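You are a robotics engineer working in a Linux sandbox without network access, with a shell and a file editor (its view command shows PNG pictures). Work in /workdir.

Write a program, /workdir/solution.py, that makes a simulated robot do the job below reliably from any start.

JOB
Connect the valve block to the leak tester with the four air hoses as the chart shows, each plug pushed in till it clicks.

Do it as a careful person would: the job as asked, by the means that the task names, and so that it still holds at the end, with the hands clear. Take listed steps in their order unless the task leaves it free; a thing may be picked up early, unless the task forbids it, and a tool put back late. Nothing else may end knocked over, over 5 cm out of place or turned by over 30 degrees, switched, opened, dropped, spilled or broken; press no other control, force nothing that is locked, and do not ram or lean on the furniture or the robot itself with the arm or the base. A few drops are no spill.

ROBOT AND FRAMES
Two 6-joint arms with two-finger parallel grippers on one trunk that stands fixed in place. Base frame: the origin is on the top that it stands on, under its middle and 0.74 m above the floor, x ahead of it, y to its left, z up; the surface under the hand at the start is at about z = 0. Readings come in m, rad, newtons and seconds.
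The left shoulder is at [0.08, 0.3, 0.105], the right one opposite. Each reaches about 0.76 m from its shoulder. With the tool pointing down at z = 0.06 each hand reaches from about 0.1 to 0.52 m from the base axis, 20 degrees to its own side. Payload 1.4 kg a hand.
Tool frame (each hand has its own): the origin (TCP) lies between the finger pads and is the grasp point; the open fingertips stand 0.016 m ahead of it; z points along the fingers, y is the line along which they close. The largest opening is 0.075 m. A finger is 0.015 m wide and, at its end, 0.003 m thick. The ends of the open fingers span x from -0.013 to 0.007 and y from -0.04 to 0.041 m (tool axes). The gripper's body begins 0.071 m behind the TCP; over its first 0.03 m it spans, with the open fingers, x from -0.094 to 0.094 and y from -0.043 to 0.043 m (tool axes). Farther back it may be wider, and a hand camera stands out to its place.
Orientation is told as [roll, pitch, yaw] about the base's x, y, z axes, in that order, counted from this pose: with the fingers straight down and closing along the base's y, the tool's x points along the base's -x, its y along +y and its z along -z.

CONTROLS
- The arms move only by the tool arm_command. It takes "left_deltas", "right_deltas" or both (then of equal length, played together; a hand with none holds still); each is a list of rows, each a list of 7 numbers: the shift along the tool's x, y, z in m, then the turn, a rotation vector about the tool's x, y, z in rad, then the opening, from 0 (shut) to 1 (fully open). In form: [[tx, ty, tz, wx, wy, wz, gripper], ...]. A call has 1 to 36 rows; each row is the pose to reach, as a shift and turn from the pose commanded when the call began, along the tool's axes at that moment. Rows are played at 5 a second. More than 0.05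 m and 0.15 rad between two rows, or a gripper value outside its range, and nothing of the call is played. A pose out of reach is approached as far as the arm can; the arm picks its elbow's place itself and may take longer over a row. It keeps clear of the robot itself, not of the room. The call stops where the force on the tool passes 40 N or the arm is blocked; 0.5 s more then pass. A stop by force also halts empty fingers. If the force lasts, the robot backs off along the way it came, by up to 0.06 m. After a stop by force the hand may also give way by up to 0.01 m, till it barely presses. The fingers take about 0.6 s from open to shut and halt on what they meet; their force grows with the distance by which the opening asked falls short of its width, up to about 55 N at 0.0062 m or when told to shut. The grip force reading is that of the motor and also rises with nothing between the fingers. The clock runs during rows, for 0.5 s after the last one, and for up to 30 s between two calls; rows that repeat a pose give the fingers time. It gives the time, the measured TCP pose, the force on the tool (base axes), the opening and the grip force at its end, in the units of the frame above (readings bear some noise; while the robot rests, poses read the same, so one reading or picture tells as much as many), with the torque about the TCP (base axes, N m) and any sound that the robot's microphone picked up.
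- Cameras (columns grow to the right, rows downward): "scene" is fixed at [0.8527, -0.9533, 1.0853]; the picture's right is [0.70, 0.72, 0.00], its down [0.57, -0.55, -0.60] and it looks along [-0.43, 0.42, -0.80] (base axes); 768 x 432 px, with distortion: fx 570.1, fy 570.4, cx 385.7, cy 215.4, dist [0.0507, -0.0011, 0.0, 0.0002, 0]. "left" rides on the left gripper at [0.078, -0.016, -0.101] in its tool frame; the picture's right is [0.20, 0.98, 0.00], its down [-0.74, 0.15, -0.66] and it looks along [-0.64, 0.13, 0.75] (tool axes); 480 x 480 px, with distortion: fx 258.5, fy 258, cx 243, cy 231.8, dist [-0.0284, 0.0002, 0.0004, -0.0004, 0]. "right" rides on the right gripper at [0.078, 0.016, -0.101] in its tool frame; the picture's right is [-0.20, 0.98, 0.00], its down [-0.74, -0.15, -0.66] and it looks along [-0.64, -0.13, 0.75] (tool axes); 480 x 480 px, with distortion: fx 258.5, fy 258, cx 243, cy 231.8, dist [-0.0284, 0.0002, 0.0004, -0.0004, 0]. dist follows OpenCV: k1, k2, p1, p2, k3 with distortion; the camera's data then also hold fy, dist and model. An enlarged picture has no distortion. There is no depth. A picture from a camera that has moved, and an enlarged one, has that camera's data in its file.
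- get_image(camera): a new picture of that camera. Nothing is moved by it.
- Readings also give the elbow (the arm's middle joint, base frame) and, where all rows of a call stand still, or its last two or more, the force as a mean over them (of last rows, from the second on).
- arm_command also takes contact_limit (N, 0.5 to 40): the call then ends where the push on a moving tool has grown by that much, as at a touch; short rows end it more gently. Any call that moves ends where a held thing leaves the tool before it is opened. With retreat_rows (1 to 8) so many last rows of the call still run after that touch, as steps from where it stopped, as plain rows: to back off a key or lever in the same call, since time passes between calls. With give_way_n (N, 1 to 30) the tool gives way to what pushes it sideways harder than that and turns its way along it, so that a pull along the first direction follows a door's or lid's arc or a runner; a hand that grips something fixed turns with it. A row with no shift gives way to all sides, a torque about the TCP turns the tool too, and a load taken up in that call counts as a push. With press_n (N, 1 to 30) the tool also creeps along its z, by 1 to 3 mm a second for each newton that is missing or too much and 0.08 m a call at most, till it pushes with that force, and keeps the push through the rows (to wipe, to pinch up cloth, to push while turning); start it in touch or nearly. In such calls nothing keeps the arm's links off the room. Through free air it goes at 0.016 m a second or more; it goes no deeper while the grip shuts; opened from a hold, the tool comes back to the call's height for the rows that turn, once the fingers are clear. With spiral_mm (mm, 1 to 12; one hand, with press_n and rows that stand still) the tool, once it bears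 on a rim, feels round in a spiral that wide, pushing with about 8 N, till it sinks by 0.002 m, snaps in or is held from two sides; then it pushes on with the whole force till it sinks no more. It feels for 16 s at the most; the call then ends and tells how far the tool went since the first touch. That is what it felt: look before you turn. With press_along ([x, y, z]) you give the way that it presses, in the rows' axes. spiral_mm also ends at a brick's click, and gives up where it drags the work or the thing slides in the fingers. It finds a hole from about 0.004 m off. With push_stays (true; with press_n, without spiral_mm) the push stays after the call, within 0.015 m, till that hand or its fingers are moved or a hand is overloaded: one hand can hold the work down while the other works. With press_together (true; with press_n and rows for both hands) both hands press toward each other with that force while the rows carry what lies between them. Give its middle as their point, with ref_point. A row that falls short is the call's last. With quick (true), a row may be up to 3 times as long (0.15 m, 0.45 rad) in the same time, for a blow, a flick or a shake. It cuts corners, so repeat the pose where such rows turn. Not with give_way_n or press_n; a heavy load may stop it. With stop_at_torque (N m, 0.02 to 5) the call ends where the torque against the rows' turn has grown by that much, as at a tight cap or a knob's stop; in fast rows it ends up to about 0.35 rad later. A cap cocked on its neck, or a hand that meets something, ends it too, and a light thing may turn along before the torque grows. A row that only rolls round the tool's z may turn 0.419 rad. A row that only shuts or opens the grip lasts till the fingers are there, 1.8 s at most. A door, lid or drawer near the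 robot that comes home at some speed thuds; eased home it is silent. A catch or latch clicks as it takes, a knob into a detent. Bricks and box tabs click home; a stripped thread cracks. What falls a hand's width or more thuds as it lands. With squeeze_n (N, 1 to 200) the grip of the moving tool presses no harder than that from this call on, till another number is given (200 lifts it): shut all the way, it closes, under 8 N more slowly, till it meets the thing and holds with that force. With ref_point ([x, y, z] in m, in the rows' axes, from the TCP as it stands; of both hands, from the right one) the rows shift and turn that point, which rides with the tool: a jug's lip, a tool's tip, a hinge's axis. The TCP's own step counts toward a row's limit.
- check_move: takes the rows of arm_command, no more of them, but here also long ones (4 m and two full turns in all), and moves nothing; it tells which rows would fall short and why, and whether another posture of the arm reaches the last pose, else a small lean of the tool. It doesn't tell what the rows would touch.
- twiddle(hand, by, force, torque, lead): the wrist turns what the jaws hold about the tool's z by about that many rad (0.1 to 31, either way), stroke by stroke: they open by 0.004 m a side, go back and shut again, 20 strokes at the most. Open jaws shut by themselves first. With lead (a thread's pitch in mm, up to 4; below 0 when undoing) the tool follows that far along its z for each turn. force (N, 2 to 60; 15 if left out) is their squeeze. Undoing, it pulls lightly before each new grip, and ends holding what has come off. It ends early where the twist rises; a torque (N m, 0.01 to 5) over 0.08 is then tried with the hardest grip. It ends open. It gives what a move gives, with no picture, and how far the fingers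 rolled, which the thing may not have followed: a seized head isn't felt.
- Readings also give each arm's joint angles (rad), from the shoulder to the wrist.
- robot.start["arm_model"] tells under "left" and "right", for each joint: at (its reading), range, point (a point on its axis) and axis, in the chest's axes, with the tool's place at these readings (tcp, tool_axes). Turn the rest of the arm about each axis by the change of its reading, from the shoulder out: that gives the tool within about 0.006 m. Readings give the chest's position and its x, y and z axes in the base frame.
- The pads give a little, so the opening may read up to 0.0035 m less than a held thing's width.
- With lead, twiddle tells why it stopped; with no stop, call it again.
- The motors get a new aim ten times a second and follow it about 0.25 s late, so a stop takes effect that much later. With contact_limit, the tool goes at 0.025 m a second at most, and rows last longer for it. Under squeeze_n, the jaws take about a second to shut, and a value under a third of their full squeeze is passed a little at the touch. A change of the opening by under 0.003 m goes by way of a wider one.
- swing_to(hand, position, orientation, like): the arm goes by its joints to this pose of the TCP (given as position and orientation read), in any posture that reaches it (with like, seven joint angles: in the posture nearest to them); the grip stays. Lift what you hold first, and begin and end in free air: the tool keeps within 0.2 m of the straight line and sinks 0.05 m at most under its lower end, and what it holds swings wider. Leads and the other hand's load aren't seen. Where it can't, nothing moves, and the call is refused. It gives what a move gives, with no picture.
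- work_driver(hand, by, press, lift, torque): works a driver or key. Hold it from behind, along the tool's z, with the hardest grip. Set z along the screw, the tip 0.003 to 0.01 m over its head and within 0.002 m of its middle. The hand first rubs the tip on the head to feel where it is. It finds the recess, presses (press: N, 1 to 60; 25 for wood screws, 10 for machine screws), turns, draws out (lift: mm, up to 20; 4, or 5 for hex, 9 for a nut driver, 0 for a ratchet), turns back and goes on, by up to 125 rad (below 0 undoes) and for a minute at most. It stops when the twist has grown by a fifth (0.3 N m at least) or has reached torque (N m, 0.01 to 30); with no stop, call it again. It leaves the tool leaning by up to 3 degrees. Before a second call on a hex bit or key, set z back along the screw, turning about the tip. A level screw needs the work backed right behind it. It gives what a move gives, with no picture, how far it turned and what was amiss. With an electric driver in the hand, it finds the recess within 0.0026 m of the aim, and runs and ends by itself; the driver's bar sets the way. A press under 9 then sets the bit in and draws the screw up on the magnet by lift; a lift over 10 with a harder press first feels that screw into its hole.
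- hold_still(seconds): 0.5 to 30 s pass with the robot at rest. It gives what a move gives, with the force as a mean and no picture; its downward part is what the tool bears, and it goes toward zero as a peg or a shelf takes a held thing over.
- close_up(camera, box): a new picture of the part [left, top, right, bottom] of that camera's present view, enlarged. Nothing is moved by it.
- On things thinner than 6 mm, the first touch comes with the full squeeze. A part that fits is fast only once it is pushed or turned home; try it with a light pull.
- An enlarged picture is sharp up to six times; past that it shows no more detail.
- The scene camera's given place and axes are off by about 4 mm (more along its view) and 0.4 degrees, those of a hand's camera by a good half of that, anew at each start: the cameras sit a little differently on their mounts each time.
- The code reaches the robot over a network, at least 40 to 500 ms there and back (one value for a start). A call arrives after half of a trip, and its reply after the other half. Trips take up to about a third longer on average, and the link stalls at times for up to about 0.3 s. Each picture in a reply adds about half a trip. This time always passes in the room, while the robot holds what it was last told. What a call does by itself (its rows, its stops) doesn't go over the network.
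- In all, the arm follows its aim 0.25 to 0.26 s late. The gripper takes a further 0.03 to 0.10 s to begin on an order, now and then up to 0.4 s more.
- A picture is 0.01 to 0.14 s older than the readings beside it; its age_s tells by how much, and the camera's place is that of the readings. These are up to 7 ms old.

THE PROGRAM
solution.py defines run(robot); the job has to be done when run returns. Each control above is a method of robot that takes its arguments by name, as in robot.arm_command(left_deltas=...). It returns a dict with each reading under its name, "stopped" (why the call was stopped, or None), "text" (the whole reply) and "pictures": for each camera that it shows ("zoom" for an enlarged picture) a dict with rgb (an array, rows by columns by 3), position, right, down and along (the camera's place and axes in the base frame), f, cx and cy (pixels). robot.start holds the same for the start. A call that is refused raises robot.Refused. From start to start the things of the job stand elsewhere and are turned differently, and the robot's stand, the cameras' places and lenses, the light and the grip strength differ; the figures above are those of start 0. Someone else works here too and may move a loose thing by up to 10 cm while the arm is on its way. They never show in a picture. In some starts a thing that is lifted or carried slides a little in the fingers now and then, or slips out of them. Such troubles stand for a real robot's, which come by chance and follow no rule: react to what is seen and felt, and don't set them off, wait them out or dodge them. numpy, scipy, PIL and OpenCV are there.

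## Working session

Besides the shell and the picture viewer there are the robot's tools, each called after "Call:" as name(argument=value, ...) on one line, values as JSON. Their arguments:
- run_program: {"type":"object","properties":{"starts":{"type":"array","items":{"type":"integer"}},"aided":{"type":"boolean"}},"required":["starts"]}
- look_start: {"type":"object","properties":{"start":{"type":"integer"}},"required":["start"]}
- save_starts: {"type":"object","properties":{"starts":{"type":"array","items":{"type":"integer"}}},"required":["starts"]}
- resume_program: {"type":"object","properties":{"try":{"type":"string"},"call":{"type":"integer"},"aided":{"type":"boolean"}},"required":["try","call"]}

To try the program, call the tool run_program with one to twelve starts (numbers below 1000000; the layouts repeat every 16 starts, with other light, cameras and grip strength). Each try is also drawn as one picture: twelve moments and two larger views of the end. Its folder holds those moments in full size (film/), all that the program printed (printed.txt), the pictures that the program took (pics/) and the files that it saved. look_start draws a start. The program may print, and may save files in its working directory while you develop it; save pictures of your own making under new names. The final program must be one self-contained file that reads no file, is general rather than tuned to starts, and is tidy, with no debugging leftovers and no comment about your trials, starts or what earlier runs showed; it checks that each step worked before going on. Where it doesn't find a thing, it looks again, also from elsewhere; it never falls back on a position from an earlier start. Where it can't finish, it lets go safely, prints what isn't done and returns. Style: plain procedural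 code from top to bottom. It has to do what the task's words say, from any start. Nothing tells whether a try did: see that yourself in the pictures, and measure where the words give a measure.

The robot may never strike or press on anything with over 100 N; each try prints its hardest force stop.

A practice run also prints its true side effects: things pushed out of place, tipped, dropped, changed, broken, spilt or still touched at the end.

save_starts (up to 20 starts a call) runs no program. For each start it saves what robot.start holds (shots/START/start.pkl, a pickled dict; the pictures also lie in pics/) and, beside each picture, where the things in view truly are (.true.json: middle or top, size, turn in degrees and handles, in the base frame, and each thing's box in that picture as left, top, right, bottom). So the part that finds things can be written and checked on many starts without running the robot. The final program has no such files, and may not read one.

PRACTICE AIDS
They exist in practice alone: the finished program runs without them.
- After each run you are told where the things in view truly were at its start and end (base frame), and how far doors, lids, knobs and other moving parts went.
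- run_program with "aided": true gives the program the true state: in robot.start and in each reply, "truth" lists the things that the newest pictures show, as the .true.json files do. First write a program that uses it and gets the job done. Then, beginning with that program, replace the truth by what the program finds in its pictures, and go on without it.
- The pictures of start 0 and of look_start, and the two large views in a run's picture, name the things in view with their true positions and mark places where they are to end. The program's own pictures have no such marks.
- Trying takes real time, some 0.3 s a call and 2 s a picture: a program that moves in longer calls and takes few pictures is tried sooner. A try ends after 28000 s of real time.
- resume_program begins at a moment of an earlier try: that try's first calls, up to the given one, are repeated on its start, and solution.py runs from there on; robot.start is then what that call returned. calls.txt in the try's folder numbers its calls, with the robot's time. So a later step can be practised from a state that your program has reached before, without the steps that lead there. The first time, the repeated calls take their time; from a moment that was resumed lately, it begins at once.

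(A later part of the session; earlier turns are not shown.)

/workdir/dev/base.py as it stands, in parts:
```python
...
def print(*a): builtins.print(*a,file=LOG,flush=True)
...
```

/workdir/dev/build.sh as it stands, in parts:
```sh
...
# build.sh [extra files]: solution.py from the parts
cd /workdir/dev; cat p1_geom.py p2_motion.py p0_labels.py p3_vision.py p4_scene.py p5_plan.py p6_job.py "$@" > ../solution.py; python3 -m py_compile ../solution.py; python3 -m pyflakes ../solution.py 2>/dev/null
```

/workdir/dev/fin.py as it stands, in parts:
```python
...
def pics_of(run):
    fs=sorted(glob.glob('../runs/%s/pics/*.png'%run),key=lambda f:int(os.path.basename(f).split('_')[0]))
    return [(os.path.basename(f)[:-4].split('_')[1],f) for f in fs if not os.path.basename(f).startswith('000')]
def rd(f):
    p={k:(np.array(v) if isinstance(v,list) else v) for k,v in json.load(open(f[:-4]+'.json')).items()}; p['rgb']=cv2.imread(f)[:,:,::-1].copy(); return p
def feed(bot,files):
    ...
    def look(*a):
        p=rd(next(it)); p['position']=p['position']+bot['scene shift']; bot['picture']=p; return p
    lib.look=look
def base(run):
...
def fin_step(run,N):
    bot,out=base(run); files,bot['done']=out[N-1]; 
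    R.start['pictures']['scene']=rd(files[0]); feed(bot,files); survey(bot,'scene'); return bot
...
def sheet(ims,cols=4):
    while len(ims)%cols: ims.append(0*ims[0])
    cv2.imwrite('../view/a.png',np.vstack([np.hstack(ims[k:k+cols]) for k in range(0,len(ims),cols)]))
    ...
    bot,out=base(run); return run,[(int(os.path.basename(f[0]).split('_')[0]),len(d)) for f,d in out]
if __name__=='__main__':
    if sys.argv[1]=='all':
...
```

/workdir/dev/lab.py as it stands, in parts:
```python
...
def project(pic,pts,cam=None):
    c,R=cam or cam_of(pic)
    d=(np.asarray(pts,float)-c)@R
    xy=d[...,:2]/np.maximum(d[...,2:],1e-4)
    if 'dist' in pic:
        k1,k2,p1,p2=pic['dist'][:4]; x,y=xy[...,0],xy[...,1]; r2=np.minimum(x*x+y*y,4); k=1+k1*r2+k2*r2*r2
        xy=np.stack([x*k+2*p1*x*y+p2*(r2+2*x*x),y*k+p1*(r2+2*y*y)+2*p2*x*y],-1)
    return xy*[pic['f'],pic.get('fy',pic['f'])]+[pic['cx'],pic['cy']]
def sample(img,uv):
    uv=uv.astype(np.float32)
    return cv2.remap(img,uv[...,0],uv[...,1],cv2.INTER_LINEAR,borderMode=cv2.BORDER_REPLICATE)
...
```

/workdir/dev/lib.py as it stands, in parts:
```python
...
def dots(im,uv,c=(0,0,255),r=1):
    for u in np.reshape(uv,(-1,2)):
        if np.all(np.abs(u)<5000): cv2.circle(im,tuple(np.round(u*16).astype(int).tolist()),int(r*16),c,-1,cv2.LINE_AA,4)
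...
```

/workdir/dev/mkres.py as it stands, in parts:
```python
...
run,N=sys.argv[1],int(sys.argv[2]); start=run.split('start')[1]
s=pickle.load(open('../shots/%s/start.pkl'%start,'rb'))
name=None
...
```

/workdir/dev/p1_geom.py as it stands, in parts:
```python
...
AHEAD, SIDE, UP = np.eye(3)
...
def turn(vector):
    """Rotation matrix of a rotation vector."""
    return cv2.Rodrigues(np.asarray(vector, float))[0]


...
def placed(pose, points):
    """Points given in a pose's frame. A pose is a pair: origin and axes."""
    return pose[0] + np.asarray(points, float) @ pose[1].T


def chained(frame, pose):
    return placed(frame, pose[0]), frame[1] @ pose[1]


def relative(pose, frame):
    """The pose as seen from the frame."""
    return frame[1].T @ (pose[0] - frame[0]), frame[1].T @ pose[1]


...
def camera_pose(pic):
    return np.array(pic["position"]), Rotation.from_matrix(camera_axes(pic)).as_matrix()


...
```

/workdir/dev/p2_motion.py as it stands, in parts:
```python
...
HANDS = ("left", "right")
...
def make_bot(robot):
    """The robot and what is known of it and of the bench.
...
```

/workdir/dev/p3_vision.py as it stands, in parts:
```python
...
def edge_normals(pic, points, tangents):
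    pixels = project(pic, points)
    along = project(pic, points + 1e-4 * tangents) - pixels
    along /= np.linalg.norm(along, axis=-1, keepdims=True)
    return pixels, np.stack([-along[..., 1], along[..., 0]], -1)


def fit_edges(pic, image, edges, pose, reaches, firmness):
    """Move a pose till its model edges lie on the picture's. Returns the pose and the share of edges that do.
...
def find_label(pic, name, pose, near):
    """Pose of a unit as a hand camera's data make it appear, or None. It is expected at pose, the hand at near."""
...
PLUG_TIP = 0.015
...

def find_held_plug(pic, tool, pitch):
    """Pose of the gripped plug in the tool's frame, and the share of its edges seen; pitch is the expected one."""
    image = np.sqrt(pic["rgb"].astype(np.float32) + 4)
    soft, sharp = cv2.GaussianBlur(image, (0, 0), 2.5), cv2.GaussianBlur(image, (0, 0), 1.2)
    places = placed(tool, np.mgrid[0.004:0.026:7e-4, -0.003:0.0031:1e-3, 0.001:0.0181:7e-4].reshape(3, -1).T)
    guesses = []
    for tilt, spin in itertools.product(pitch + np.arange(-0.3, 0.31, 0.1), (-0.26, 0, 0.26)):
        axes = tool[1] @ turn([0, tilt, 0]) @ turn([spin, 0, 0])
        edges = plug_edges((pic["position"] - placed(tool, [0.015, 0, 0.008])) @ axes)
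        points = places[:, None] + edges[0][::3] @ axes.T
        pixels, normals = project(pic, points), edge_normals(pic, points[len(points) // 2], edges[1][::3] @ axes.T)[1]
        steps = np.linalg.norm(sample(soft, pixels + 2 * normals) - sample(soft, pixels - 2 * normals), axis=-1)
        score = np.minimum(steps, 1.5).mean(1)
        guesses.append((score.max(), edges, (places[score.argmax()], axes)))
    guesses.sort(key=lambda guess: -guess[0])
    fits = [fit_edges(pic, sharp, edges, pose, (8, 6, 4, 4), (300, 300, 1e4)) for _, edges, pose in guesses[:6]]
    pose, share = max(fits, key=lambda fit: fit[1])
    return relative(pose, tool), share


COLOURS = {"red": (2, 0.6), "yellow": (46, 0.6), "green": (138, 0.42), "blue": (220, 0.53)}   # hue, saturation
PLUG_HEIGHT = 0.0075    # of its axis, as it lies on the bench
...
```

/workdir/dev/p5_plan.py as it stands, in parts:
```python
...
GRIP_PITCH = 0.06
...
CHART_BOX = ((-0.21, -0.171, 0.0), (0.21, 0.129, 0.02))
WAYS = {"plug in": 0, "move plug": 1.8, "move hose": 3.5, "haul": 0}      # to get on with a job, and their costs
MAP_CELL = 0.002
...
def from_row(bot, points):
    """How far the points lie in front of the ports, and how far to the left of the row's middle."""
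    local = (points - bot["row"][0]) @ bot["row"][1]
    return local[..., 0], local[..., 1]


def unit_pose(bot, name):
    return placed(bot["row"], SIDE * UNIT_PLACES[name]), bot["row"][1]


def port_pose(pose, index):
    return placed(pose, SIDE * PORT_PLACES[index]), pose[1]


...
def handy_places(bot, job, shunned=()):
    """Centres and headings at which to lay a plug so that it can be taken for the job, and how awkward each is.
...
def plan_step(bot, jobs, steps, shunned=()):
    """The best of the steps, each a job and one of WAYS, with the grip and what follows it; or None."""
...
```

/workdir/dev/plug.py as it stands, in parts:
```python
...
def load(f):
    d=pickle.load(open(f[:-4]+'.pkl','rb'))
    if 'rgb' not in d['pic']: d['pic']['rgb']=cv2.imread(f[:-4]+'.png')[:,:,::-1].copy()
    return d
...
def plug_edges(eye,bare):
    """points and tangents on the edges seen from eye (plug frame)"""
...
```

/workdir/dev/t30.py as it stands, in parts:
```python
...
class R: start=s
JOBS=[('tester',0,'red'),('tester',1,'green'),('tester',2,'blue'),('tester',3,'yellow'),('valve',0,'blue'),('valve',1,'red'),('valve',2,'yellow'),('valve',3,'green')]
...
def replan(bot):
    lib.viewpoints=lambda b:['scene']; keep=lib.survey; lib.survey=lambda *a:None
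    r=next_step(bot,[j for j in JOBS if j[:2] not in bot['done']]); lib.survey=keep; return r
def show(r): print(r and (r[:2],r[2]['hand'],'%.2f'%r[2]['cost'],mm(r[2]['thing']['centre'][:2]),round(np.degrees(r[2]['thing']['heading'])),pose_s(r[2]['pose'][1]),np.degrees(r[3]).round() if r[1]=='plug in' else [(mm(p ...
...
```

```bash
cd /workdir/dev; cat > t72.py <<'E'
from fin import *
def held(run,f,hand='right'):
    st=rd('../runs/%s/pics/000_%s.png'%(run,hand)); bot=make_bot(R); pic=rd(f)
    tool=chained(camera_pose(pic),bot['mount'][hand]); plug,share=find_held_plug(pic,tool,-GRIP_PITCH)
    ray=plug[0]-bot['arm'][hand]['camera']; ahead=plug[0][0]+ray[0]/ray[2]*(0.0095-plug[0][2])
    im=bgr(pic); P=chained(tool,plug); e=plug_edges((pic['position']-P[0])@P[1]); dots(im,project(pic,placed(P,e[0])))
    s='%s sh%.2f p%.0f a%.1f'%(os.path.basename(f)[:4],share,np.degrees(np.arcsin(plug[1][2,0])),ahead*1000); cv2.putText(im,s,(4,20),0,0.7,(255,255,255),2)
    print(s,'face',mm(plug[0]),'tip',mm(placed(plug,AHEAD*PLUG_TIP)),deg(plug[1])); return im
if __name__=='__main__':
    run=sys.argv[1]; ims=[]; last='right'
    for k,f in pics_of(run):
        if k in HANDS: last=k
        if k=='zoom' and cv2.imread(f).shape[0]==cv2.imread(f).shape[1] and int(os.path.basename(f).split('_')[0])<int(sys.argv[2]): ims.append(cv2.resize(held(run,f,last),(320,320),interpolation=cv2.INTER_AREA))
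    sheet(ims[:25],5)
E
python3 t72.py 052_start304 700
```

```text
062_ sh0.64 p6 a16.4 face [13.0, 4.0, 15.5] tip [28.0, 3.6, 17.0] [-14.3, -5.8, -2.5]
090_ sh0.67 p8 a16.0 face [13.5, 4.4, 14.1] tip [28.3, 4.2, 16.1] [-18.8, -7.7, -1.7]
141_ sh0.44 p-0 a20.3 face [11.0, -0.9, 27.4] tip [26.0, -0.9, 27.3] [-10.5, 0.4, 0.3]
150_ sh0.85 p-15 a14.4 face [17.4, 4.4, 4.3] tip [31.9, 4.3, 0.4] [0.9, 15.0, -0.5]
154_ sh0.36 p3 a16.4 face [13.1, 3.1, 15.5] tip [28.1, 3.0, 16.2] [-15.4, -2.5, -0.7]
238_ sh0.50 p14 a21.2 face [17.8, 2.7, 16.0] tip [32.4, 2.0, 19.7] [-24.2, -13.4, -5.9]
241_ sh0.74 p5 a20.4 face [18.7, 4.3, 12.7] tip [33.6, 4.4, 14.0] [13.5, -4.7, 0.9]
262_ sh0.67 p5 a20.3 face [20.0, 3.7, 9.9] tip [35.0, 3.4, 11.3] [-21.9, -5.2, -2.1]
266_ sh0.71 p11 a19.3 face [15.8, 2.9, 16.1] tip [30.5, 2.5, 19.0] [-19.3, -10.6, -3.5]
361_ sh0.75 p11 a21.2 face [19.9, 4.2, 11.9] tip [34.6, 4.1, 14.9] [-19.6, -11.3, -2.2]
460_ sh0.59 p19 a21.8 face [19.1, 4.1, 14.8] tip [33.2, 4.0, 19.7] [-22.7, -18.6, -4.3]
483_ sh0.80 p3 a20.6 face [19.3, 4.1, 11.9] tip [34.3, 4.1, 12.7] [12.3, -2.8, 0.3]
486_ sh0.70 p2 a20.4 face [19.2, 4.2, 11.8] tip [34.2, 4.2, 12.3] [11.0, -1.9, 0.2]
582_ sh0.85 p20 a22.4 face [17.8, 4.3, 18.6] tip [31.9, 4.3, 23.8] [5.7, -20.3, 1.1]
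624_ sh0.78 p-1 a18.0 face [18.1, 4.6, 9.2] tip [33.1, 4.9, 8.9] [0.8, 1.4, 1.0]
631_ sh0.89 p-19 a12.9 face [15.8, 4.3, 4.6] tip [30.1, 4.3, -0.2] [3.1, 18.5, -0.4]
637_ sh0.77 p3 a20.5 face [19.6, 3.8, 11.2] tip [34.6, 3.7, 12.0] [0.1, -2.9, -0.6]
641_ sh0.71 p2 a20.5 face [20.1, 4.0, 10.2] tip [35.1, 3.8, 10.6] [0.7, -1.7, -0.7]
```

View /workdir/view/a.png

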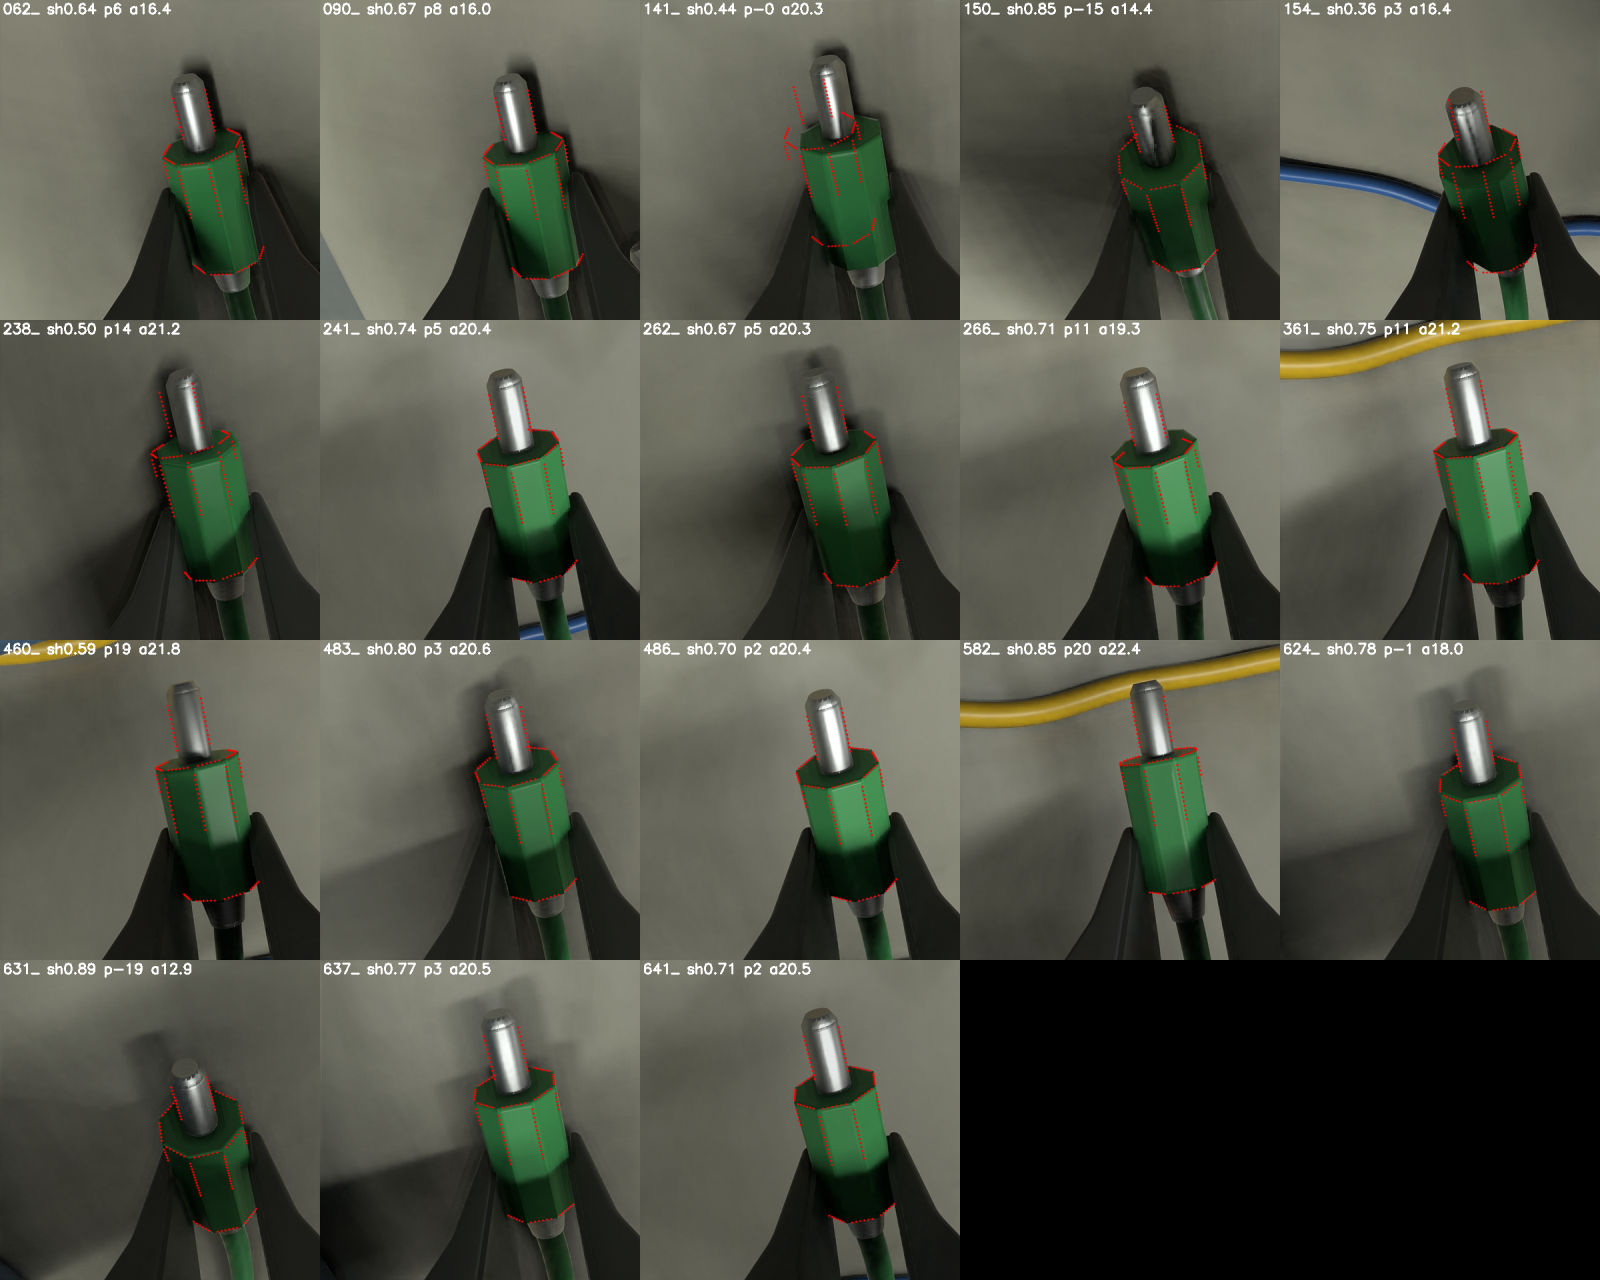

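```bash
cd /workdir/dev; cat > t73.py <<'E'
import re,glob,numpy as np
out=[]
for f in sorted(glob.glob('../runs/0[345]*/log.txt')):
    h=None; Y={'l':[],'r':[]}
    for l in open(f):
        m=re.match(r'\s+#\d+ pic \d+_([lr])z',l)
        if m: h=m.group(1)
        m=re.match(r'\s+find_held_plug \[(\S+), (\S+), (\S+)\].*share (\S+)',l)
        if m: Y[h].append([float(x) for x in m.groups()])
    for h in Y:
        if len(Y[h])>1: a=np.array(Y[h]); out.append((np.median(a[:,1]),f[8:-8],h,len(a),np.median(a[:,2]),np.median(a[:,3]),a[:,3].min()))
out.sort(); print(len(out),np.std([o[0] for o in out]))
for o in out[:8]+out[-10:]: print('%.1f %s %s n%d z%.1f sh %.2f min %.2f'%o)
print(np.percentile([o[4] for o in out],[0,5,50,95,100]))
E
python3 t73.py
cat > t74.py <<'E'
from fin import *
def trace(run,lo,hi,name,index,hand='right'):
    bot,_=base(run); U=unit_pose(bot,name); tip=None
    for k,f in pics_of(run):
        n=int(os.path.basename(f).split('_')[0])
        if not lo<=n<=hi: continue
        pic=rd(f); tool=chained(camera_pose(pic),bot['mount'][hand])
        if k=='zoom':
            plug,sh=find_held_plug(pic,tool,-GRIP_PITCH); tip=placed(plug,AHEAD*PLUG_TIP); print(n,'tip',mm(tip),'%.2f'%sh); continue
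        s=find_label(pic,name,U,tool[0])
        if not s: print(n,'none'); continue
        U=s; P=port_pose(s,index); ax=P[1].T@tool[1]@plug[1][:,0]
        print(n,mm((placed(tool,tip)-P[0])@P[1]),'axis',np.degrees(ax[1:]).round(1),'unit',mm(s[0]),end=' | ' if n%4<2 else '\n')
if __name__=='__main__': trace(sys.argv[1],int(sys.argv[2]),int(sys.argv[3]),sys.argv[4],int(sys.argv[5]),*sys.argv[6:])
E
python3 t74.py 052_start304 486 582 tester 1; echo; python3 t74.py 052_start304 641 664 tester 1
```

```text
197 1.3939708320532829
-3.5 043_start275 l n6 z8.8 sh 0.67 min 0.59
-3.4 035_start145 l n6 z8.7 sh 0.64 min 0.57
-3.3 036_start172 r n16 z9.1 sh 0.69 min 0.58
-3.1 043_start243 l n6 z8.6 sh 0.62 min 0.60
-3.0 036_start141 l n6 z6.8 sh 0.68 min 0.61
-2.9 037_start170 r n12 z10.4 sh 0.76 min 0.69
-2.8 036_start142 r n12 z11.1 sh 0.73 min 0.63
-2.7 040_start175 r n12 z11.7 sh 0.74 min 0.64
2.3 036_start134 r n12 z3.7 sh 0.69 min 0.65
2.3 036_start152 r n12 z9.9 sh 0.73 min 0.64
2.3 043_start243 r n12 z6.3 sh 0.73 min 0.59
2.4 035_start156 l n8 z7.3 sh 0.66 min 0.53
2.5 042_start227 l n5 z7.1 sh 0.74 min 0.64
2.7 030_start81 l n4 z10.6 sh 0.76 min 0.62
2.8 040_start178 r n12 z4.9 sh 0.70 min 0.60
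2.9 049_start234 r n12 z8.9 sh 0.71 min 0.62
3.0 043_start234 r n9 z9.7 sh 0.69 min 0.66
3.1 036_start154 l n7 z10.8 sh 0.70 min 0.63
[ 2.6   4.92  9.2  12.48 16.15]
486 tip [34.2, 4.2, 12.3] 0.70
488 [17.1, -6.1, 7.2] axis [-6.2 11.6] unit [313.6, -183.9, 45.9] | 491 [3.9, -6.5, 14.4] axis [-6.6 14.4] unit [312.6, -181.3, 46.4]
493 [-0.2, -4.2, 15.2] axis [-6.9 13.9] unit [313.1, -181.2, 46.1] | 496 [-0.5, -3.5, 13.4] axis [-6.6 11.8] unit [312.2, -181.2, 46.4] | 498 [-0.5, -3.4, 13.3] axis [-6.5 11.8] unit [312.2, -181.2, 46.4]
500 [-0.5, -3.4, 13.4] axis [-6.5 11.8] unit [312.2, -181.5, 46.4] | 502 [-0.5, -3.4, 13.6] axis [-6.5 11.7] unit [312.6, -182.1, 46.7]
504 [-0.5, -3.5, 13.8] axis [-6.4 11.8] unit [312.5, -182.5, 46.3] | 506 [-0.5, -3.7, 14.2] axis [-6.4 11.8] unit [312.6, -182.6, 46.4]
508 [-0.5, -4.1, 14.7] axis [-6.3 11.8] unit [312.6, -182.8, 46.7] | 510 [-0.7, -4.9, 16.5] axis [-6.1  9.8] unit [312.1, -182.4, 46.5]
512 [-0.8, -5.1, 16.6] axis [-6.1  9.2] unit [311.0, -181.3, 46.5] | 514 [-0.8, -5.1, 16.1] axis [-6.1  8.4] unit [310.9, -180.9, 46.4]
516 [-0.7, -5.1, 26.1] axis [-6.1  9.7] unit [312.1, -181.5, 46.1] | 518 [-0.7, -5.2, 26.2] axis [-6.   9.8] unit [312.5, -182.2, 46.0]
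520 [-0.7, -5.2, 26.2] axis [-6.   9.8] unit [312.6, -182.3, 45.9] | 522 [-0.7, -5.2, 26.0] axis [-6.   9.8] unit [312.5, -182.2, 45.7]
525 [-0.7, -5.1, 24.9] axis [-6. 10.] unit [312.2, -181.9, 45.6] | 527 [-0.7, -4.9, 23.3] axis [-5.9 10. ] unit [312.2, -181.6, 45.7]
529 [-0.7, -4.6, 20.9] axis [-5.9 10.2] unit [312.1, -181.3, 45.6] | 531 [-0.7, -4.4, 17.6] axis [-5.9 10.1] unit [312.0, -181.5, 45.6]
533 [-4.3, -0.7, 0.7] axis [-5.9  9.7] unit [311.7, -181.2, 45.8] | 535 [-5.2, -0.7, 0.8] axis [-5.9  9.9] unit [310.9, -181.3, 46.5]
537 [-6.2, -0.8, 0.8] axis [-5.9 10.2] unit [310.9, -181.2, 46.3] | 539 [-7.1, -1.0, 1.3] axis [-6.2 11.6] unit [312.4, -180.9, 46.2]
541 [-7.0, -1.1, 1.5] axis [-6.4 11.8] unit [312.9, -182.0, 46.1] | 543 [-6.9, -1.2, 1.7] axis [-6.4 11.8] unit [313.1, -182.6, 46.4]
545 [-6.8, -1.4, 2.1] axis [-6.5 11.8] unit [313.0, -182.5, 46.4] | 547 [-6.6, -1.6, 2.6] axis [-6.6 11.8] unit [313.0, -182.7, 46.7]
549 [-6.1, -2.7, 4.9] axis [-6.6 11.9] unit [313.0, -182.6, 46.5] | 551 [-5.7, -3.6, 7.1] axis [-6.8 11.9] unit [312.9, -182.6, 46.6]
553 [-5.6, -4.4, 8.9] axis [-6.9 12. ] unit [313.2, -182.3, 46.9] | 555 [-6.6, -4.5, 9.0] axis [-6.9 11.9] unit [312.2, -182.1, 47.2]
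558 [-7.1, -4.5, 8.9] axis [-6.9 11.8] unit [312.1, -181.9, 47.1]
560 [-8.0, -4.5, 8.9] axis [-6.8 11.4] unit [311.4, -181.3, 47.1] | 562 [-7.9, -5.5, 11.3] axis [-6.9 12.3] unit [313.0, -182.2, 46.9]
564 [-7.9, -5.5, 11.4] axis [-6.9 12.3] unit [312.5, -182.2, 47.1] | 566 [-8.1, -5.6, 11.4] axis [-6.9 11.6] unit [312.0, -182.3, 46.8]
568 [-8.2, -5.6, 11.4] axis [-6.8 11.5] unit [311.5, -181.6, 47.1] | 570 [-8.2, -5.6, 11.5] axis [-6.8 11.6] unit [312.7, -182.4, 46.8]
572 [-8.2, -5.6, 11.5] axis [-6.8 11.5] unit [312.2, -182.4, 47.0] | 574 [-8.2, -5.6, 11.5] axis [-6.8 11.5] unit [312.0, -182.0, 47.0]
576 [-8.4, -5.6, 11.5] axis [-6.8 10.9] unit [311.6, -181.4, 46.7] | 578 [-8.4, -5.6, 11.5] axis [-6.8 10.9] unit [313.1, -181.5, 45.7]
580 [7.0, -5.0, 9.8] axis [-6.8 10.9] unit [315.6, -183.1, 44.9] | 582 tip [31.9, 4.3, 23.8] 0.85

641 tip [35.1, 3.8, 10.6] 0.71
643 [19.1, -4.5, -3.4] axis [ 0.3 -1.8] unit [314.9, -183.8, 43.5]
645 [6.0, 0.5, 1.4] axis [-0.7  0.3] unit [314.1, -182.8, 44.2] | 648 [-4.4, -0.3, 0.4] axis [-0.8 -0.3] unit [313.3, -182.1, 44.2] | 650 [-6.1, -0.4, 0.4] axis [-0.9 -2.5] unit [312.7, -182.0, 44.1]
652 [-9.9, -0.4, 0.3] axis [-1.  -1.8] unit [311.5, -181.6, 44.3] | 654 [-11.1, -0.4, 0.3] axis [-0.9 -1.7] unit [310.7, -181.4, 44.6]
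656 [-15.2, -0.5, 0.3] axis [-1.1 -0.9] unit [309.7, -181.2, 44.8] | 658 [-15.2, -0.5, 0.3] axis [-1.  -0.9] unit [314.4, -181.8, 43.7]
660 [-15.1, -0.5, 0.3] axis [-1.  -0.9] unit [317.5, -183.1, 43.1] | 
```

```bash
cd /workdir/dev; cmp ../solution.py ../runs/052_start304/solution.py && echo same
```

```text
same
```

Call:
save_starts(starts=[304,302,303])

```text
shots/304: start.pkl, pics/000_scene.true.json, pics/000_right.true.json, pics/000_left.true.json
shots/302: start.pkl, pics/000_scene.true.json, pics/000_right.true.json, pics/000_left.true.json
shots/303: start.pkl, pics/000_scene.true.json, pics/000_right.true.json, pics/000_left.true.json
```

```bash
cd /workdir/dev; cat > t75.py <<'E'
from t72 import *
import t72
src=open('p3_vision.py').read(); src=src[src.index('def find_held_plug'):src.index('COLOURS = ')]
old=find_held_plug
exec(src.replace('-0.003:0.0031:1e-3','-0.007:0.0071:1e-3').replace('def find_held_plug','def wide'))
run=sys.argv[1]; R.start=pickle.load(open('../shots/%s/start.pkl'%run[9:],'rb')); bot=make_bot(R); last='right'
for k,f in pics_of(run):
    if k in HANDS: last=k
    n=int(os.path.basename(f).split('_')[0])
    if k=='zoom' and n<int(sys.argv[2]):
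        pic=rd(f)
        if pic['rgb'].shape[0]!=pic['rgb'].shape[1]: continue
        tool=chained(camera_pose(pic),bot['mount'][last]); s=''
        for fn in (old,wide):
            t=time.time(); plug,sh=fn(pic,tool,-GRIP_PITCH); s+=' | sh%.2f p%3.0f %s %.1fs'%(sh,np.degrees(np.arcsin(plug[1][2,0])),mm(placed(plug,AHEAD*PLUG_TIP)),time.time()-t)
        print(n,last[0],s)
E
export OMP_NUM_THREADS=1; (python3 t75.py 052_start304 700 > /tmp/a.txt &  python3 t75.py 052_start302 330 > /tmp/b.txt; python3 t75.py 052_start303 330 > /tmp/c.txt; wait); cat /tmp/a.txt; echo; cat /tmp/b.txt; echo; cat /tmp/c.txt
```

```text
62 r  | sh0.45 p-16 [22.3, 4.4, 8.9] 0.5s | sh0.66 p  6 [27.1, 4.5, 17.2] 1.0s
90 r  | sh0.43 p-12 [20.6, 3.6, 12.2] 0.4s | sh0.68 p  4 [28.1, 5.3, 14.0] 0.9s
141 r  | sh0.46 p 22 [22.9, 1.6, 26.1] 0.5s | sh0.67 p  3 [33.0, 5.9, 10.7] 0.9s
150 r  | sh0.75 p-13 [31.1, 5.1, 0.9] 0.4s | sh0.85 p-15 [31.0, 5.1, 0.6] 0.9s
154 r  | sh0.72 p-14 [30.5, 4.8, 1.9] 0.4s | sh0.73 p-14 [30.5, 4.8, 1.8] 0.9s
238 r  | sh0.56 p -5 [26.2, 1.0, 24.5] 0.5s | sh0.70 p  4 [32.9, 5.1, 13.9] 1.0s
241 r  | sh0.48 p -4 [19.3, 1.2, 8.6] 0.5s | sh0.74 p  5 [32.7, 5.0, 14.2] 0.9s
262 r  | sh0.66 p  5 [34.0, 4.2, 11.6] 0.5s | sh0.66 p  5 [34.1, 4.2, 11.5] 1.0s
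266 r  | sh0.75 p 15 [27.4, 3.0, 23.1] 0.4s | sh0.75 p  5 [34.4, 4.4, 11.0] 1.0s
361 r  | sh0.52 p -6 [32.3, 3.4, 17.8] 0.5s | sh0.76 p 11 [33.8, 4.9, 15.0] 1.0s
460 r  | sh0.42 p 19 [24.9, 3.4, 4.2] 0.4s | sh0.63 p 19 [32.5, 4.7, 19.6] 1.0s
483 r  | sh0.57 p  8 [33.0, 0.8, 16.7] 0.4s | sh0.81 p  3 [33.4, 4.9, 12.9] 0.9s
486 r  | sh0.49 p 18 [25.3, 2.8, 25.8] 0.4s | sh0.72 p  2 [33.3, 4.9, 12.4] 1.0s
582 r  | sh0.40 p -9 [18.0, 1.4, 7.6] 0.5s | sh0.84 p 20 [30.9, 5.1, 24.1] 0.9s
624 r  | sh0.47 p 19 [27.9, 3.1, 16.8] 0.4s | sh0.81 p  2 [32.0, 5.5, 10.9] 1.0s
631 r  | sh0.60 p-16 [28.0, 4.7, 2.9] 0.4s | sh0.89 p-18 [29.2, 5.1, 0.0] 0.9s
637 r  | sh0.61 p  5 [30.5, 3.3, 17.3] 0.4s | sh0.77 p  3 [33.7, 4.5, 12.2] 0.9s
641 r  | sh0.70 p  2 [34.2, 4.6, 10.9] 0.5s | sh0.73 p  2 [34.3, 4.5, 10.8] 0.9s

36 r  | sh0.72 p  6 [32.7, -0.7, 13.5] 0.5s | sh0.72 p  6 [32.7, -0.7, 13.5] 1.0s
40 r  | sh0.73 p  4 [32.8, -0.9, 12.7] 0.5s | sh0.74 p  4 [32.7, -1.0, 12.8] 1.0s
111 r  | sh0.69 p  4 [37.0, -2.5, 10.2] 0.5s | sh0.69 p  4 [37.0, -2.5, 10.2] 0.9s
115 r  | sh0.70 p 11 [31.2, -2.9, 20.1] 0.5s | sh0.69 p  4 [36.9, -1.3, 9.9] 1.0s
239 r  | sh0.72 p  4 [36.7, -0.7, 10.4] 0.5s | sh0.72 p  4 [36.7, -0.7, 10.4] 1.0s
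284 r  | sh0.70 p  5 [30.1, -0.5, 10.8] 0.5s | sh0.70 p  5 [30.1, -0.5, 10.8] 1.0s
287 r  | sh0.73 p  4 [29.4, -0.3, 11.4] 0.4s | sh0.73 p  4 [29.4, -0.3, 11.4] 0.9s
328 r  | sh0.70 p  4 [31.6, -0.2, 15.2] 0.4s | sh0.70 p  4 [31.6, -0.2, 15.2] 0.9s

34 r  | sh0.67 p  5 [31.5, -0.7, 13.4] 0.5s | sh0.67 p  5 [31.5, -0.7, 13.4] 0.9s
38 r  | sh0.72 p  4 [31.6, -0.8, 12.6] 0.4s | sh0.72 p  4 [31.6, -0.8, 12.6] 0.9s
111 r  | sh0.73 p  4 [32.6, -0.2, 9.4] 0.5s | sh0.73 p  4 [32.6, -0.2, 9.4] 1.1s
114 r  | sh0.72 p  4 [32.4, -0.2, 9.3] 0.4s | sh0.72 p  4 [32.4, -0.2, 9.3] 0.9s
195 r  | sh0.69 p  2 [28.7, -0.1, 9.1] 0.5s | sh0.69 p  2 [28.7, -0.1, 9.1] 0.9s
199 r  | sh0.70 p -2 [29.0, 0.2, 6.1] 0.5s | sh0.70 p -2 [29.0, 0.2, 6.1] 1.0s
238 r  | sh0.53 p 24 [38.0, -2.5, 25.3] 0.4s | sh0.49 p 24 [38.0, -1.0, 25.6] 0.9s
259 r  | sh0.72 p -3 [32.5, 0.2, 4.9] 0.5s | sh0.72 p -3 [32.5, 0.2, 4.9] 1.0s
263 r  | sh0.70 p -2 [31.7, -0.0, 6.2] 0.4s | sh0.70 p -2 [31.7, -0.0, 6.2] 0.9s
298 r  | sh0.61 p -2 [31.6, -0.1, 6.4] 0.4s | sh0.61 p -2 [31.6, -0.1, 6.4] 0.9s
```

```bash
cd /workdir/dev; cat > t76.py <<'E'
from fin import *
def cands(pic,tool,pitch=-GRIP_PITCH):
    image = np.sqrt(pic["rgb"].astype(np.float32) + 4)
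    soft, sharp = cv2.GaussianBlur(image, (0, 0), 2.5), cv2.GaussianBlur(image, (0, 0), 1.2)
    places = placed(tool, np.mgrid[0.004:0.026:7e-4, -0.007:0.0071:1e-3, 0.001:0.0181:7e-4].reshape(3, -1).T)
    guesses = []
    for tilt, spin in itertools.product(pitch + np.arange(-0.3, 0.31, 0.1), (-0.26, 0, 0.26)):
        axes = tool[1] @ turn([0, tilt, 0]) @ turn([spin, 0, 0])
        edges = plug_edges((pic["position"] - placed(tool, [0.015, 0, 0.008])) @ axes)
        points = places[:, None] + edges[0][::3] @ axes.T
        pixels, normals = project(pic, points), edge_normals(pic, points[len(points) // 2], edges[1][::3] @ axes.T)[1]
        steps = np.linalg.norm(sample(soft, pixels + 2 * normals) - sample(soft, pixels - 2 * normals), axis=-1)
        score = np.minimum(steps, 1.5).mean(1)
        guesses.append((score.max(), edges, (places[score.argmax()], axes)))
    guesses.sort(key=lambda guess: -guess[0]); out=[]
    for sc,edges,pose in guesses[:10]:
        P,share=fit_edges(pic, sharp, edges, pose, (8, 6, 4, 4), (300, 300, 1e4))
        px,n=edge_normals(pic,placed(P,edges[0]),edges[1]@P[1].T)
        st=np.linalg.norm(sample(sharp,px+1.5*n)-sample(sharp,px-1.5*n),axis=-1); p=relative(P,tool)
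        out.append([sc,share,np.minimum(st,1.5).mean(),np.minimum(st,3).mean(),np.degrees(np.arcsin(p[1][2,0])),*(1000*placed(p,AHEAD*PLUG_TIP)),*(1000*placed(p,-AHEAD*0.0128))])
    return np.array(out)
def one(run):
    out=[]
    if run.startswith('052'):
        R.start=pickle.load(open('../shots/%s/start.pkl'%run[9:],'rb')); bot=make_bot(R); last='right'
        for k,f in pics_of(run):
            if k in HANDS: last=k
            if k=='zoom':
                pic=rd(f)
                if pic['rgb'].shape[0]==pic['rgb'].shape[1]: out.append((f,last,cands(pic,chained(camera_pose(pic),bot['mount'][last]))))
    else:
        for f in sorted(glob.glob('../runs/%s/*_[lr]z.png'%run)):
            d=load(f); h='left' if f.endswith('lz.png') else 'right'; pic=d['pic']
            out.append((f,h,cands(pic,chained(camera_pose(pic),d['mount'][h]))))
    return run,out
if __name__=='__main__':
    runs=['052_start304','052_start302','052_start303','043_start275','035_start145','036_start172','036_start154','040_start178','036_start134']+[os.path.basename(r) for r in glob.glob('../runs/049_*')][:9]
    with Pool(2) as p: pickle.dump(dict(p.map(one,runs,1)),open('t76.pkl','wb'))
E
export OMP_NUM_THREADS=1; nohup python3 t76.py > /tmp/t76.txt 2>&1 &
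cat > t77.py <<'E'
from fin import *
R.start=pickle.load(open('../shots/304/start.pkl','rb'))
for N in (5,6,7,8):
    bot=fin_step('052_start304',N); jobs=[j for j in JOBS if j[:2] not in bot['done']]
    print(N,{c:round(float(v),2) for c,v in bot['peril'].items()},{c:list(v) for c,v in bot['across'].items() if v},[(mm(from_row(bot,p['centre'])),round(p['score'],2)) for p in bot['plugs']['red']])
    show(replan(bot)); show(plan_step(bot,jobs,[(('valve',1,'red'),'move plug')],[('tester',1)]))
    if N==7:
        c,h,k=handy_places(bot,('tester',1,'green')); y=from_row(bot,c)[1]; print('places',k[y>0].min(),k[y<0].min())
E
python3 t77.py
```

```text
5 {'red': 0.78, 'yellow': 0.0, 'green': 0.0, 'blue': 0.13} {'red': ['green'], 'blue': ['red', 'green']} [([211.2, -164.7], 0.96), ([77.0, 427.9], 0.95)]
((('valve', 3, 'green'), 'plug in'), 'right', '0.08', [381.6, -624.4], 244, [244.0, 3.0, 0.0], np.float64(-10.0))
((('valve', 1, 'red'), 'move plug'), 'right', '0.38', [515.1, -459.7], 300, [120.0, -15.0, 10.0], [([383.8, -460.2, 71.0], [80.0, -15.0, 0.0]), ([383.8, -460.2, 21.0], [80.0, -15.0, 0.0])])
6 {'red': 1.5, 'yellow': 0.9, 'green': 0.93, 'blue': 0.13} {'blue': ['red', 'green']} [([70.9, 444.7], 0.95), ([273.0, -118.5], 0.92)]
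((('tester', 1, 'green'), 'move plug'), 'left', '0.04', [341.2, -8.7], 114, [114.0, -5.0, 0.0], [([267.9, 64.4, 70.5], [140.0, -5.0, 0.0]), ([267.9, 64.4, 20.5], [140.0, -5.0, 0.0])])
((('valve', 1, 'red'), 'move plug'), 'right', '0.93', [577.1, -413.7], 285, [275.0, -0.0, -20.0], [([425.0, -576.9, 70.0], [240.0, 0.0, 0.0]), ([425.0, -576.9, 20.0], [240.0, 0.0, 0.0])])
7 {'red': 1.5, 'yellow': 0.0, 'green': 0.2, 'blue': 0.13} {'blue': ['red', 'green']} [([60.1, 457.3], 0.97), ([276.5, -116.4], 0.94)]
((('tester', 1, 'green'), 'plug in'), 'right', '0.34', [266.4, 80.2], 124, [129.0, 3.0, 10.0], np.float64(15.0))
((('valve', 1, 'red'), 'move plug'), 'right', '0.96', [580.6, -411.7], 292, [282.0, 15.0, -15.0], [([406.2, -589.6, 70.5], [240.0, 15.0, 0.0]), ([406.2, -589.6, 20.5], [240.0, 15.0, 0.0])])
places 0.6090322299803768 3.2594936778284223
8 {'red': 1.5, 'yellow': 0.0, 'green': 0.49, 'blue': 0.13} {'yellow': ['green'], 'blue': ['red', 'green']} [([59.3, 451.3], 0.98), ([285.5, -118.2], 0.9)]
((('tester', 1, 'green'), 'plug in'), 'right', '0.12', [236.6, -652.2], 178, [178.0, 3.0, 0.0], np.float64(15.0))
((('valve', 1, 'red'), 'move plug'), 'right', '1.13', [589.6, -413.5], 283, [283.0, 15.0, -20.0], [([386.8, -454.5, 70.5], [240.0, 15.0, 0.0]), ([386.8, -454.5, 20.5], [240.0, 15.0, 0.0])])
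```

```bash
cd /workdir/dev; cat /tmp/t76.txt; ls -la t76.pkl; pgrep -f t76.py; cmp ../solution.py ../runs/052_start304/solution.py && echo same
```

```text
-rw-r--r-- 1 agent agent 375869 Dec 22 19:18 t76.pkl
same
```

```bash
cd /workdir/dev; cat > t78.py <<'E'
import pickle,numpy as np
R=pickle.load(open('t76.pkl','rb'))
rules={'share6':lambda c:c[:6,1],'share10':lambda c:c[:,1],'s+.3st':lambda c:c[:8,1]+0.3*c[:8,2],'s+st':lambda c:c[:8,1]+c[:8,2],'s+st3':lambda c:c[:8,1]+0.5*c[:8,3],
 's+z':lambda c:c[:8,1]-0.01*((c[:8,10]-9)/3.5)**2}
for name,f in rules.items():
    bad=[];n=0;zs=[]
    for run,L in R.items():
        for h in('left','right'):
            S=[(p,c[f(c).argmax()]) for p,hh,c in L if hh==h]; S=[s for s in S if s[1][1]>0.5]
            if len(S)<3: continue
            A=np.array([s[1] for s in S]); y=np.median(A[:,6]); z=np.median(A[:,10]); n+=len(A); zs+=list(A[:,10]-z)
            bad+=[(p[8:].replace('start','').replace('pics/',''),a[[1,4,6,7,10]].round(1).tolist()) for p,a in S if abs(a[6]-y)>1.3]
    print(name,n,len(bad),'zsd %.2f'%np.std(zs),bad[:8])
for run,L in R.items():
    for p,h,c in L:
        if '302/pics/115' in p or '304/pics/266' in p: print(p); print(c.round(2))
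E
python3 t78.py
```

```text
share6 347 19 zsd 5.40 [('052_304/1175_zoom.png', [0.6, -7.9, -7.4, 18.2, 22.0]), ('052_304/1176_zoom.png', [0.5, -16.7, -9.7, -23.6, -15.6]), ('052_304/1190_zoom.png', [0.6, 31.0, -6.8, 24.4, 10.1]), ('052_304/1210_zoom.png', [0.5, -0.9, 11.7, 38.5, 38.9]), ('052_304/1211_zoom.png', [0.5, 15.6, 4.6, 10.0, 2.5]), ('052_304/754_zoom.png', [0.7, 3.4, 6.4, 10.8, 9.1]), ('052_304/1112_zoom.png', [0.5, -7.0, -10.6, 47.7, 51.1]), ('052_302/111_zoom.png', [0.7, 4.1, -2.5, 10.2, 8.2])]
share10 350 24 zsd 5.44 [('052_304/1161_zoom.png', [0.5, 18.7, -4.9, 28.8, 19.9]), ('052_304/1162_zoom.png', [0.5, 3.8, -7.0, 11.9, 10.1]), ('052_304/1175_zoom.png', [0.6, -7.9, -7.4, 18.2, 22.0]), ('052_304/1176_zoom.png', [0.5, -16.7, -9.7, -23.6, -15.6]), ('052_304/1190_zoom.png', [0.6, 31.1, -5.5, 17.0, 2.6]), ('052_304/1210_zoom.png', [0.5, -0.9, 11.7, 38.5, 38.9]), ('052_304/1211_zoom.png', [0.6, 19.4, 4.6, 10.9, 1.7]), ('052_304/266_zoom.png', [0.7, 15.2, 3.0, 23.1, 15.8])]
s+.3st 349 25 zsd 5.41 [('052_304/707_zoom.png', [0.7, -1.1, 1.3, 14.1, 14.6]), ('052_304/710_zoom.png', [0.7, 2.0, 1.8, 17.6, 16.6]), ('052_304/815_zoom.png', [0.8, 5.5, 1.4, 14.1, 11.4]), ('052_304/818_zoom.png', [0.8, 4.5, 1.6, 14.6, 12.4]), ('052_304/1161_zoom.png', [0.5, 18.7, -4.9, 28.8, 19.9]), ('052_304/1162_zoom.png', [0.5, 3.8, -7.0, 11.9, 10.1]), ('052_304/1175_zoom.png', [0.6, -7.9, -7.4, 18.2, 22.0]), ('052_304/1176_zoom.png', [0.5, -16.7, -9.7, -23.6, -15.6])]
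s+st 348 21 zsd 5.78 [('052_304/1162_zoom.png', [0.5, 3.8, -7.0, 11.9, 10.1]), ('052_304/1175_zoom.png', [0.6, -17.4, -9.7, -24.9, -16.6]), ('052_304/1176_zoom.png', [0.5, -16.7, -9.7, -23.6, -15.6]), ('052_304/1190_zoom.png', [0.6, 31.1, -5.5, 17.0, 2.6]), ('052_304/1210_zoom.png', [0.5, -0.9, 11.7, 38.5, 38.9]), ('052_304/754_zoom.png', [0.7, 4.5, 6.4, 11.4, 9.2]), ('052_304/1112_zoom.png', [0.5, 6.7, -13.5, 65.4, 62.2]), ('052_302/111_zoom.png', [0.7, 4.1, -2.5, 10.2, 8.2])]
s+st3 349 26 zsd 5.17 [('052_304/707_zoom.png', [0.7, -1.1, 1.3, 14.1, 14.6]), ('052_304/710_zoom.png', [0.7, 2.0, 1.8, 17.6, 16.6]), ('052_304/815_zoom.png', [0.8, 5.5, 1.4, 14.1, 11.4]), ('052_304/818_zoom.png', [0.8, 4.5, 1.6, 14.6, 12.4]), ('052_304/1161_zoom.png', [0.5, 18.7, -4.9, 28.8, 19.9]), ('052_304/1162_zoom.png', [0.5, 3.8, -7.0, 11.9, 10.1]), ('052_304/1175_zoom.png', [0.6, -17.4, -9.7, -24.9, -16.6]), ('052_304/1176_zoom.png', [0.5, -16.7, -9.7, -23.6, -15.6])]
s+z 343 16 zsd 2.91 [('052_304/1162_zoom.png', [0.5, 3.8, -7.0, 11.9, 10.1]), ('052_304/1175_zoom.png', [0.6, -7.9, -7.4, 18.2, 22.0]), ('052_304/1190_zoom.png', [0.6, 31.0, -6.8, 24.4, 10.1]), ('052_304/754_zoom.png', [0.7, 4.5, 6.4, 11.4, 9.2]), ('052_304/1112_zoom.png', [0.5, -7.0, -10.6, 47.7, 51.1]), ('052_302/111_zoom.png', [0.7, 4.1, -2.5, 10.2, 8.2]), ('052_303/549_zoom.png', [0.5, -23.4, 8.8, 0.5, 11.5]), ('036_172/178_rz.png', [0.5, 3.2, -9.4, 4.6, 3.0])]
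../runs/052_start304/pics/266_zoom.png
[[  1.11   0.75   1.24   1.93   5.2   34.41   4.43  11.     6.73   4.9
    8.48]
 [  1.05   0.73   1.21   1.85   5.12  34.33   4.44  11.13   6.64   4.88
    8.65]
 [  1.04   0.69   1.15   1.82   5.53  34.1    4.3   11.56   6.43   4.87
    8.88]
 [  1.04   0.71   1.1    1.64  10.99  29.69   3.29  19.14   2.41   4.13
   13.84]
 [  1.     0.47   1.03   1.62   4.74  34.78   4.56  10.22   7.08   4.87
    7.92]
 [  0.94   0.69   1.25   1.93   5.3   34.41   4.47  11.03   6.73   4.86
    8.46]
 [  0.93   0.64   0.99   1.28 -12.51  31.4    3.86  14.88   4.27   3.05
   20.9 ]
 [  0.93   0.75   1.12   1.59  15.24  27.38   2.97  23.08   0.56   3.55
   15.77]
 [  0.91   0.71   1.22   1.9    5.05  34.43   4.4   10.94   6.75   4.95
    8.49]
 [  0.89   0.69   1.1    1.61  15.67  26.87   2.95  23.92   0.11   3.65
   16.42]]
../runs/052_start302/pics/115_zoom.png
[[ 1.1   0.67  1.1   1.65  3.39 36.95 -1.28  9.81  9.2  -0.61  8.17]
 [ 1.08  0.66  1.1   1.65  3.64 36.82 -1.35 10.08  9.09 -0.61  8.31]
 [ 1.01  0.61  0.94  1.19  0.48 32.93 -2.54 17.12  5.13 -2.43 16.89]
 [ 0.95  0.69  1.1   1.65  3.54 36.91 -1.28  9.92  9.17 -0.6   8.21]
 [ 0.93  0.45  0.95  1.45  3.08 37.13 -1.19  9.42  9.37 -0.62  7.92]
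 [ 0.9   0.63  1.05  1.48  9.58 32.08 -2.81 18.48  4.68 -1.82 13.86]
 [ 0.88  0.6   0.9   1.13 -2.25 33.57 -2.33 15.81  5.8  -2.46 16.9 ]
 [ 0.88  0.7   1.05  1.46 12.06 30.83 -3.06 20.7   3.66 -2.21 14.89]
 [ 0.85  0.39  0.94  1.41  3.38 37.16 -1.11  9.38  9.41 -0.87  7.74]
 [ 0.85  0.68  1.06  1.48  9.45 32.35 -2.62 18.04  4.93 -1.97 13.48]]
```

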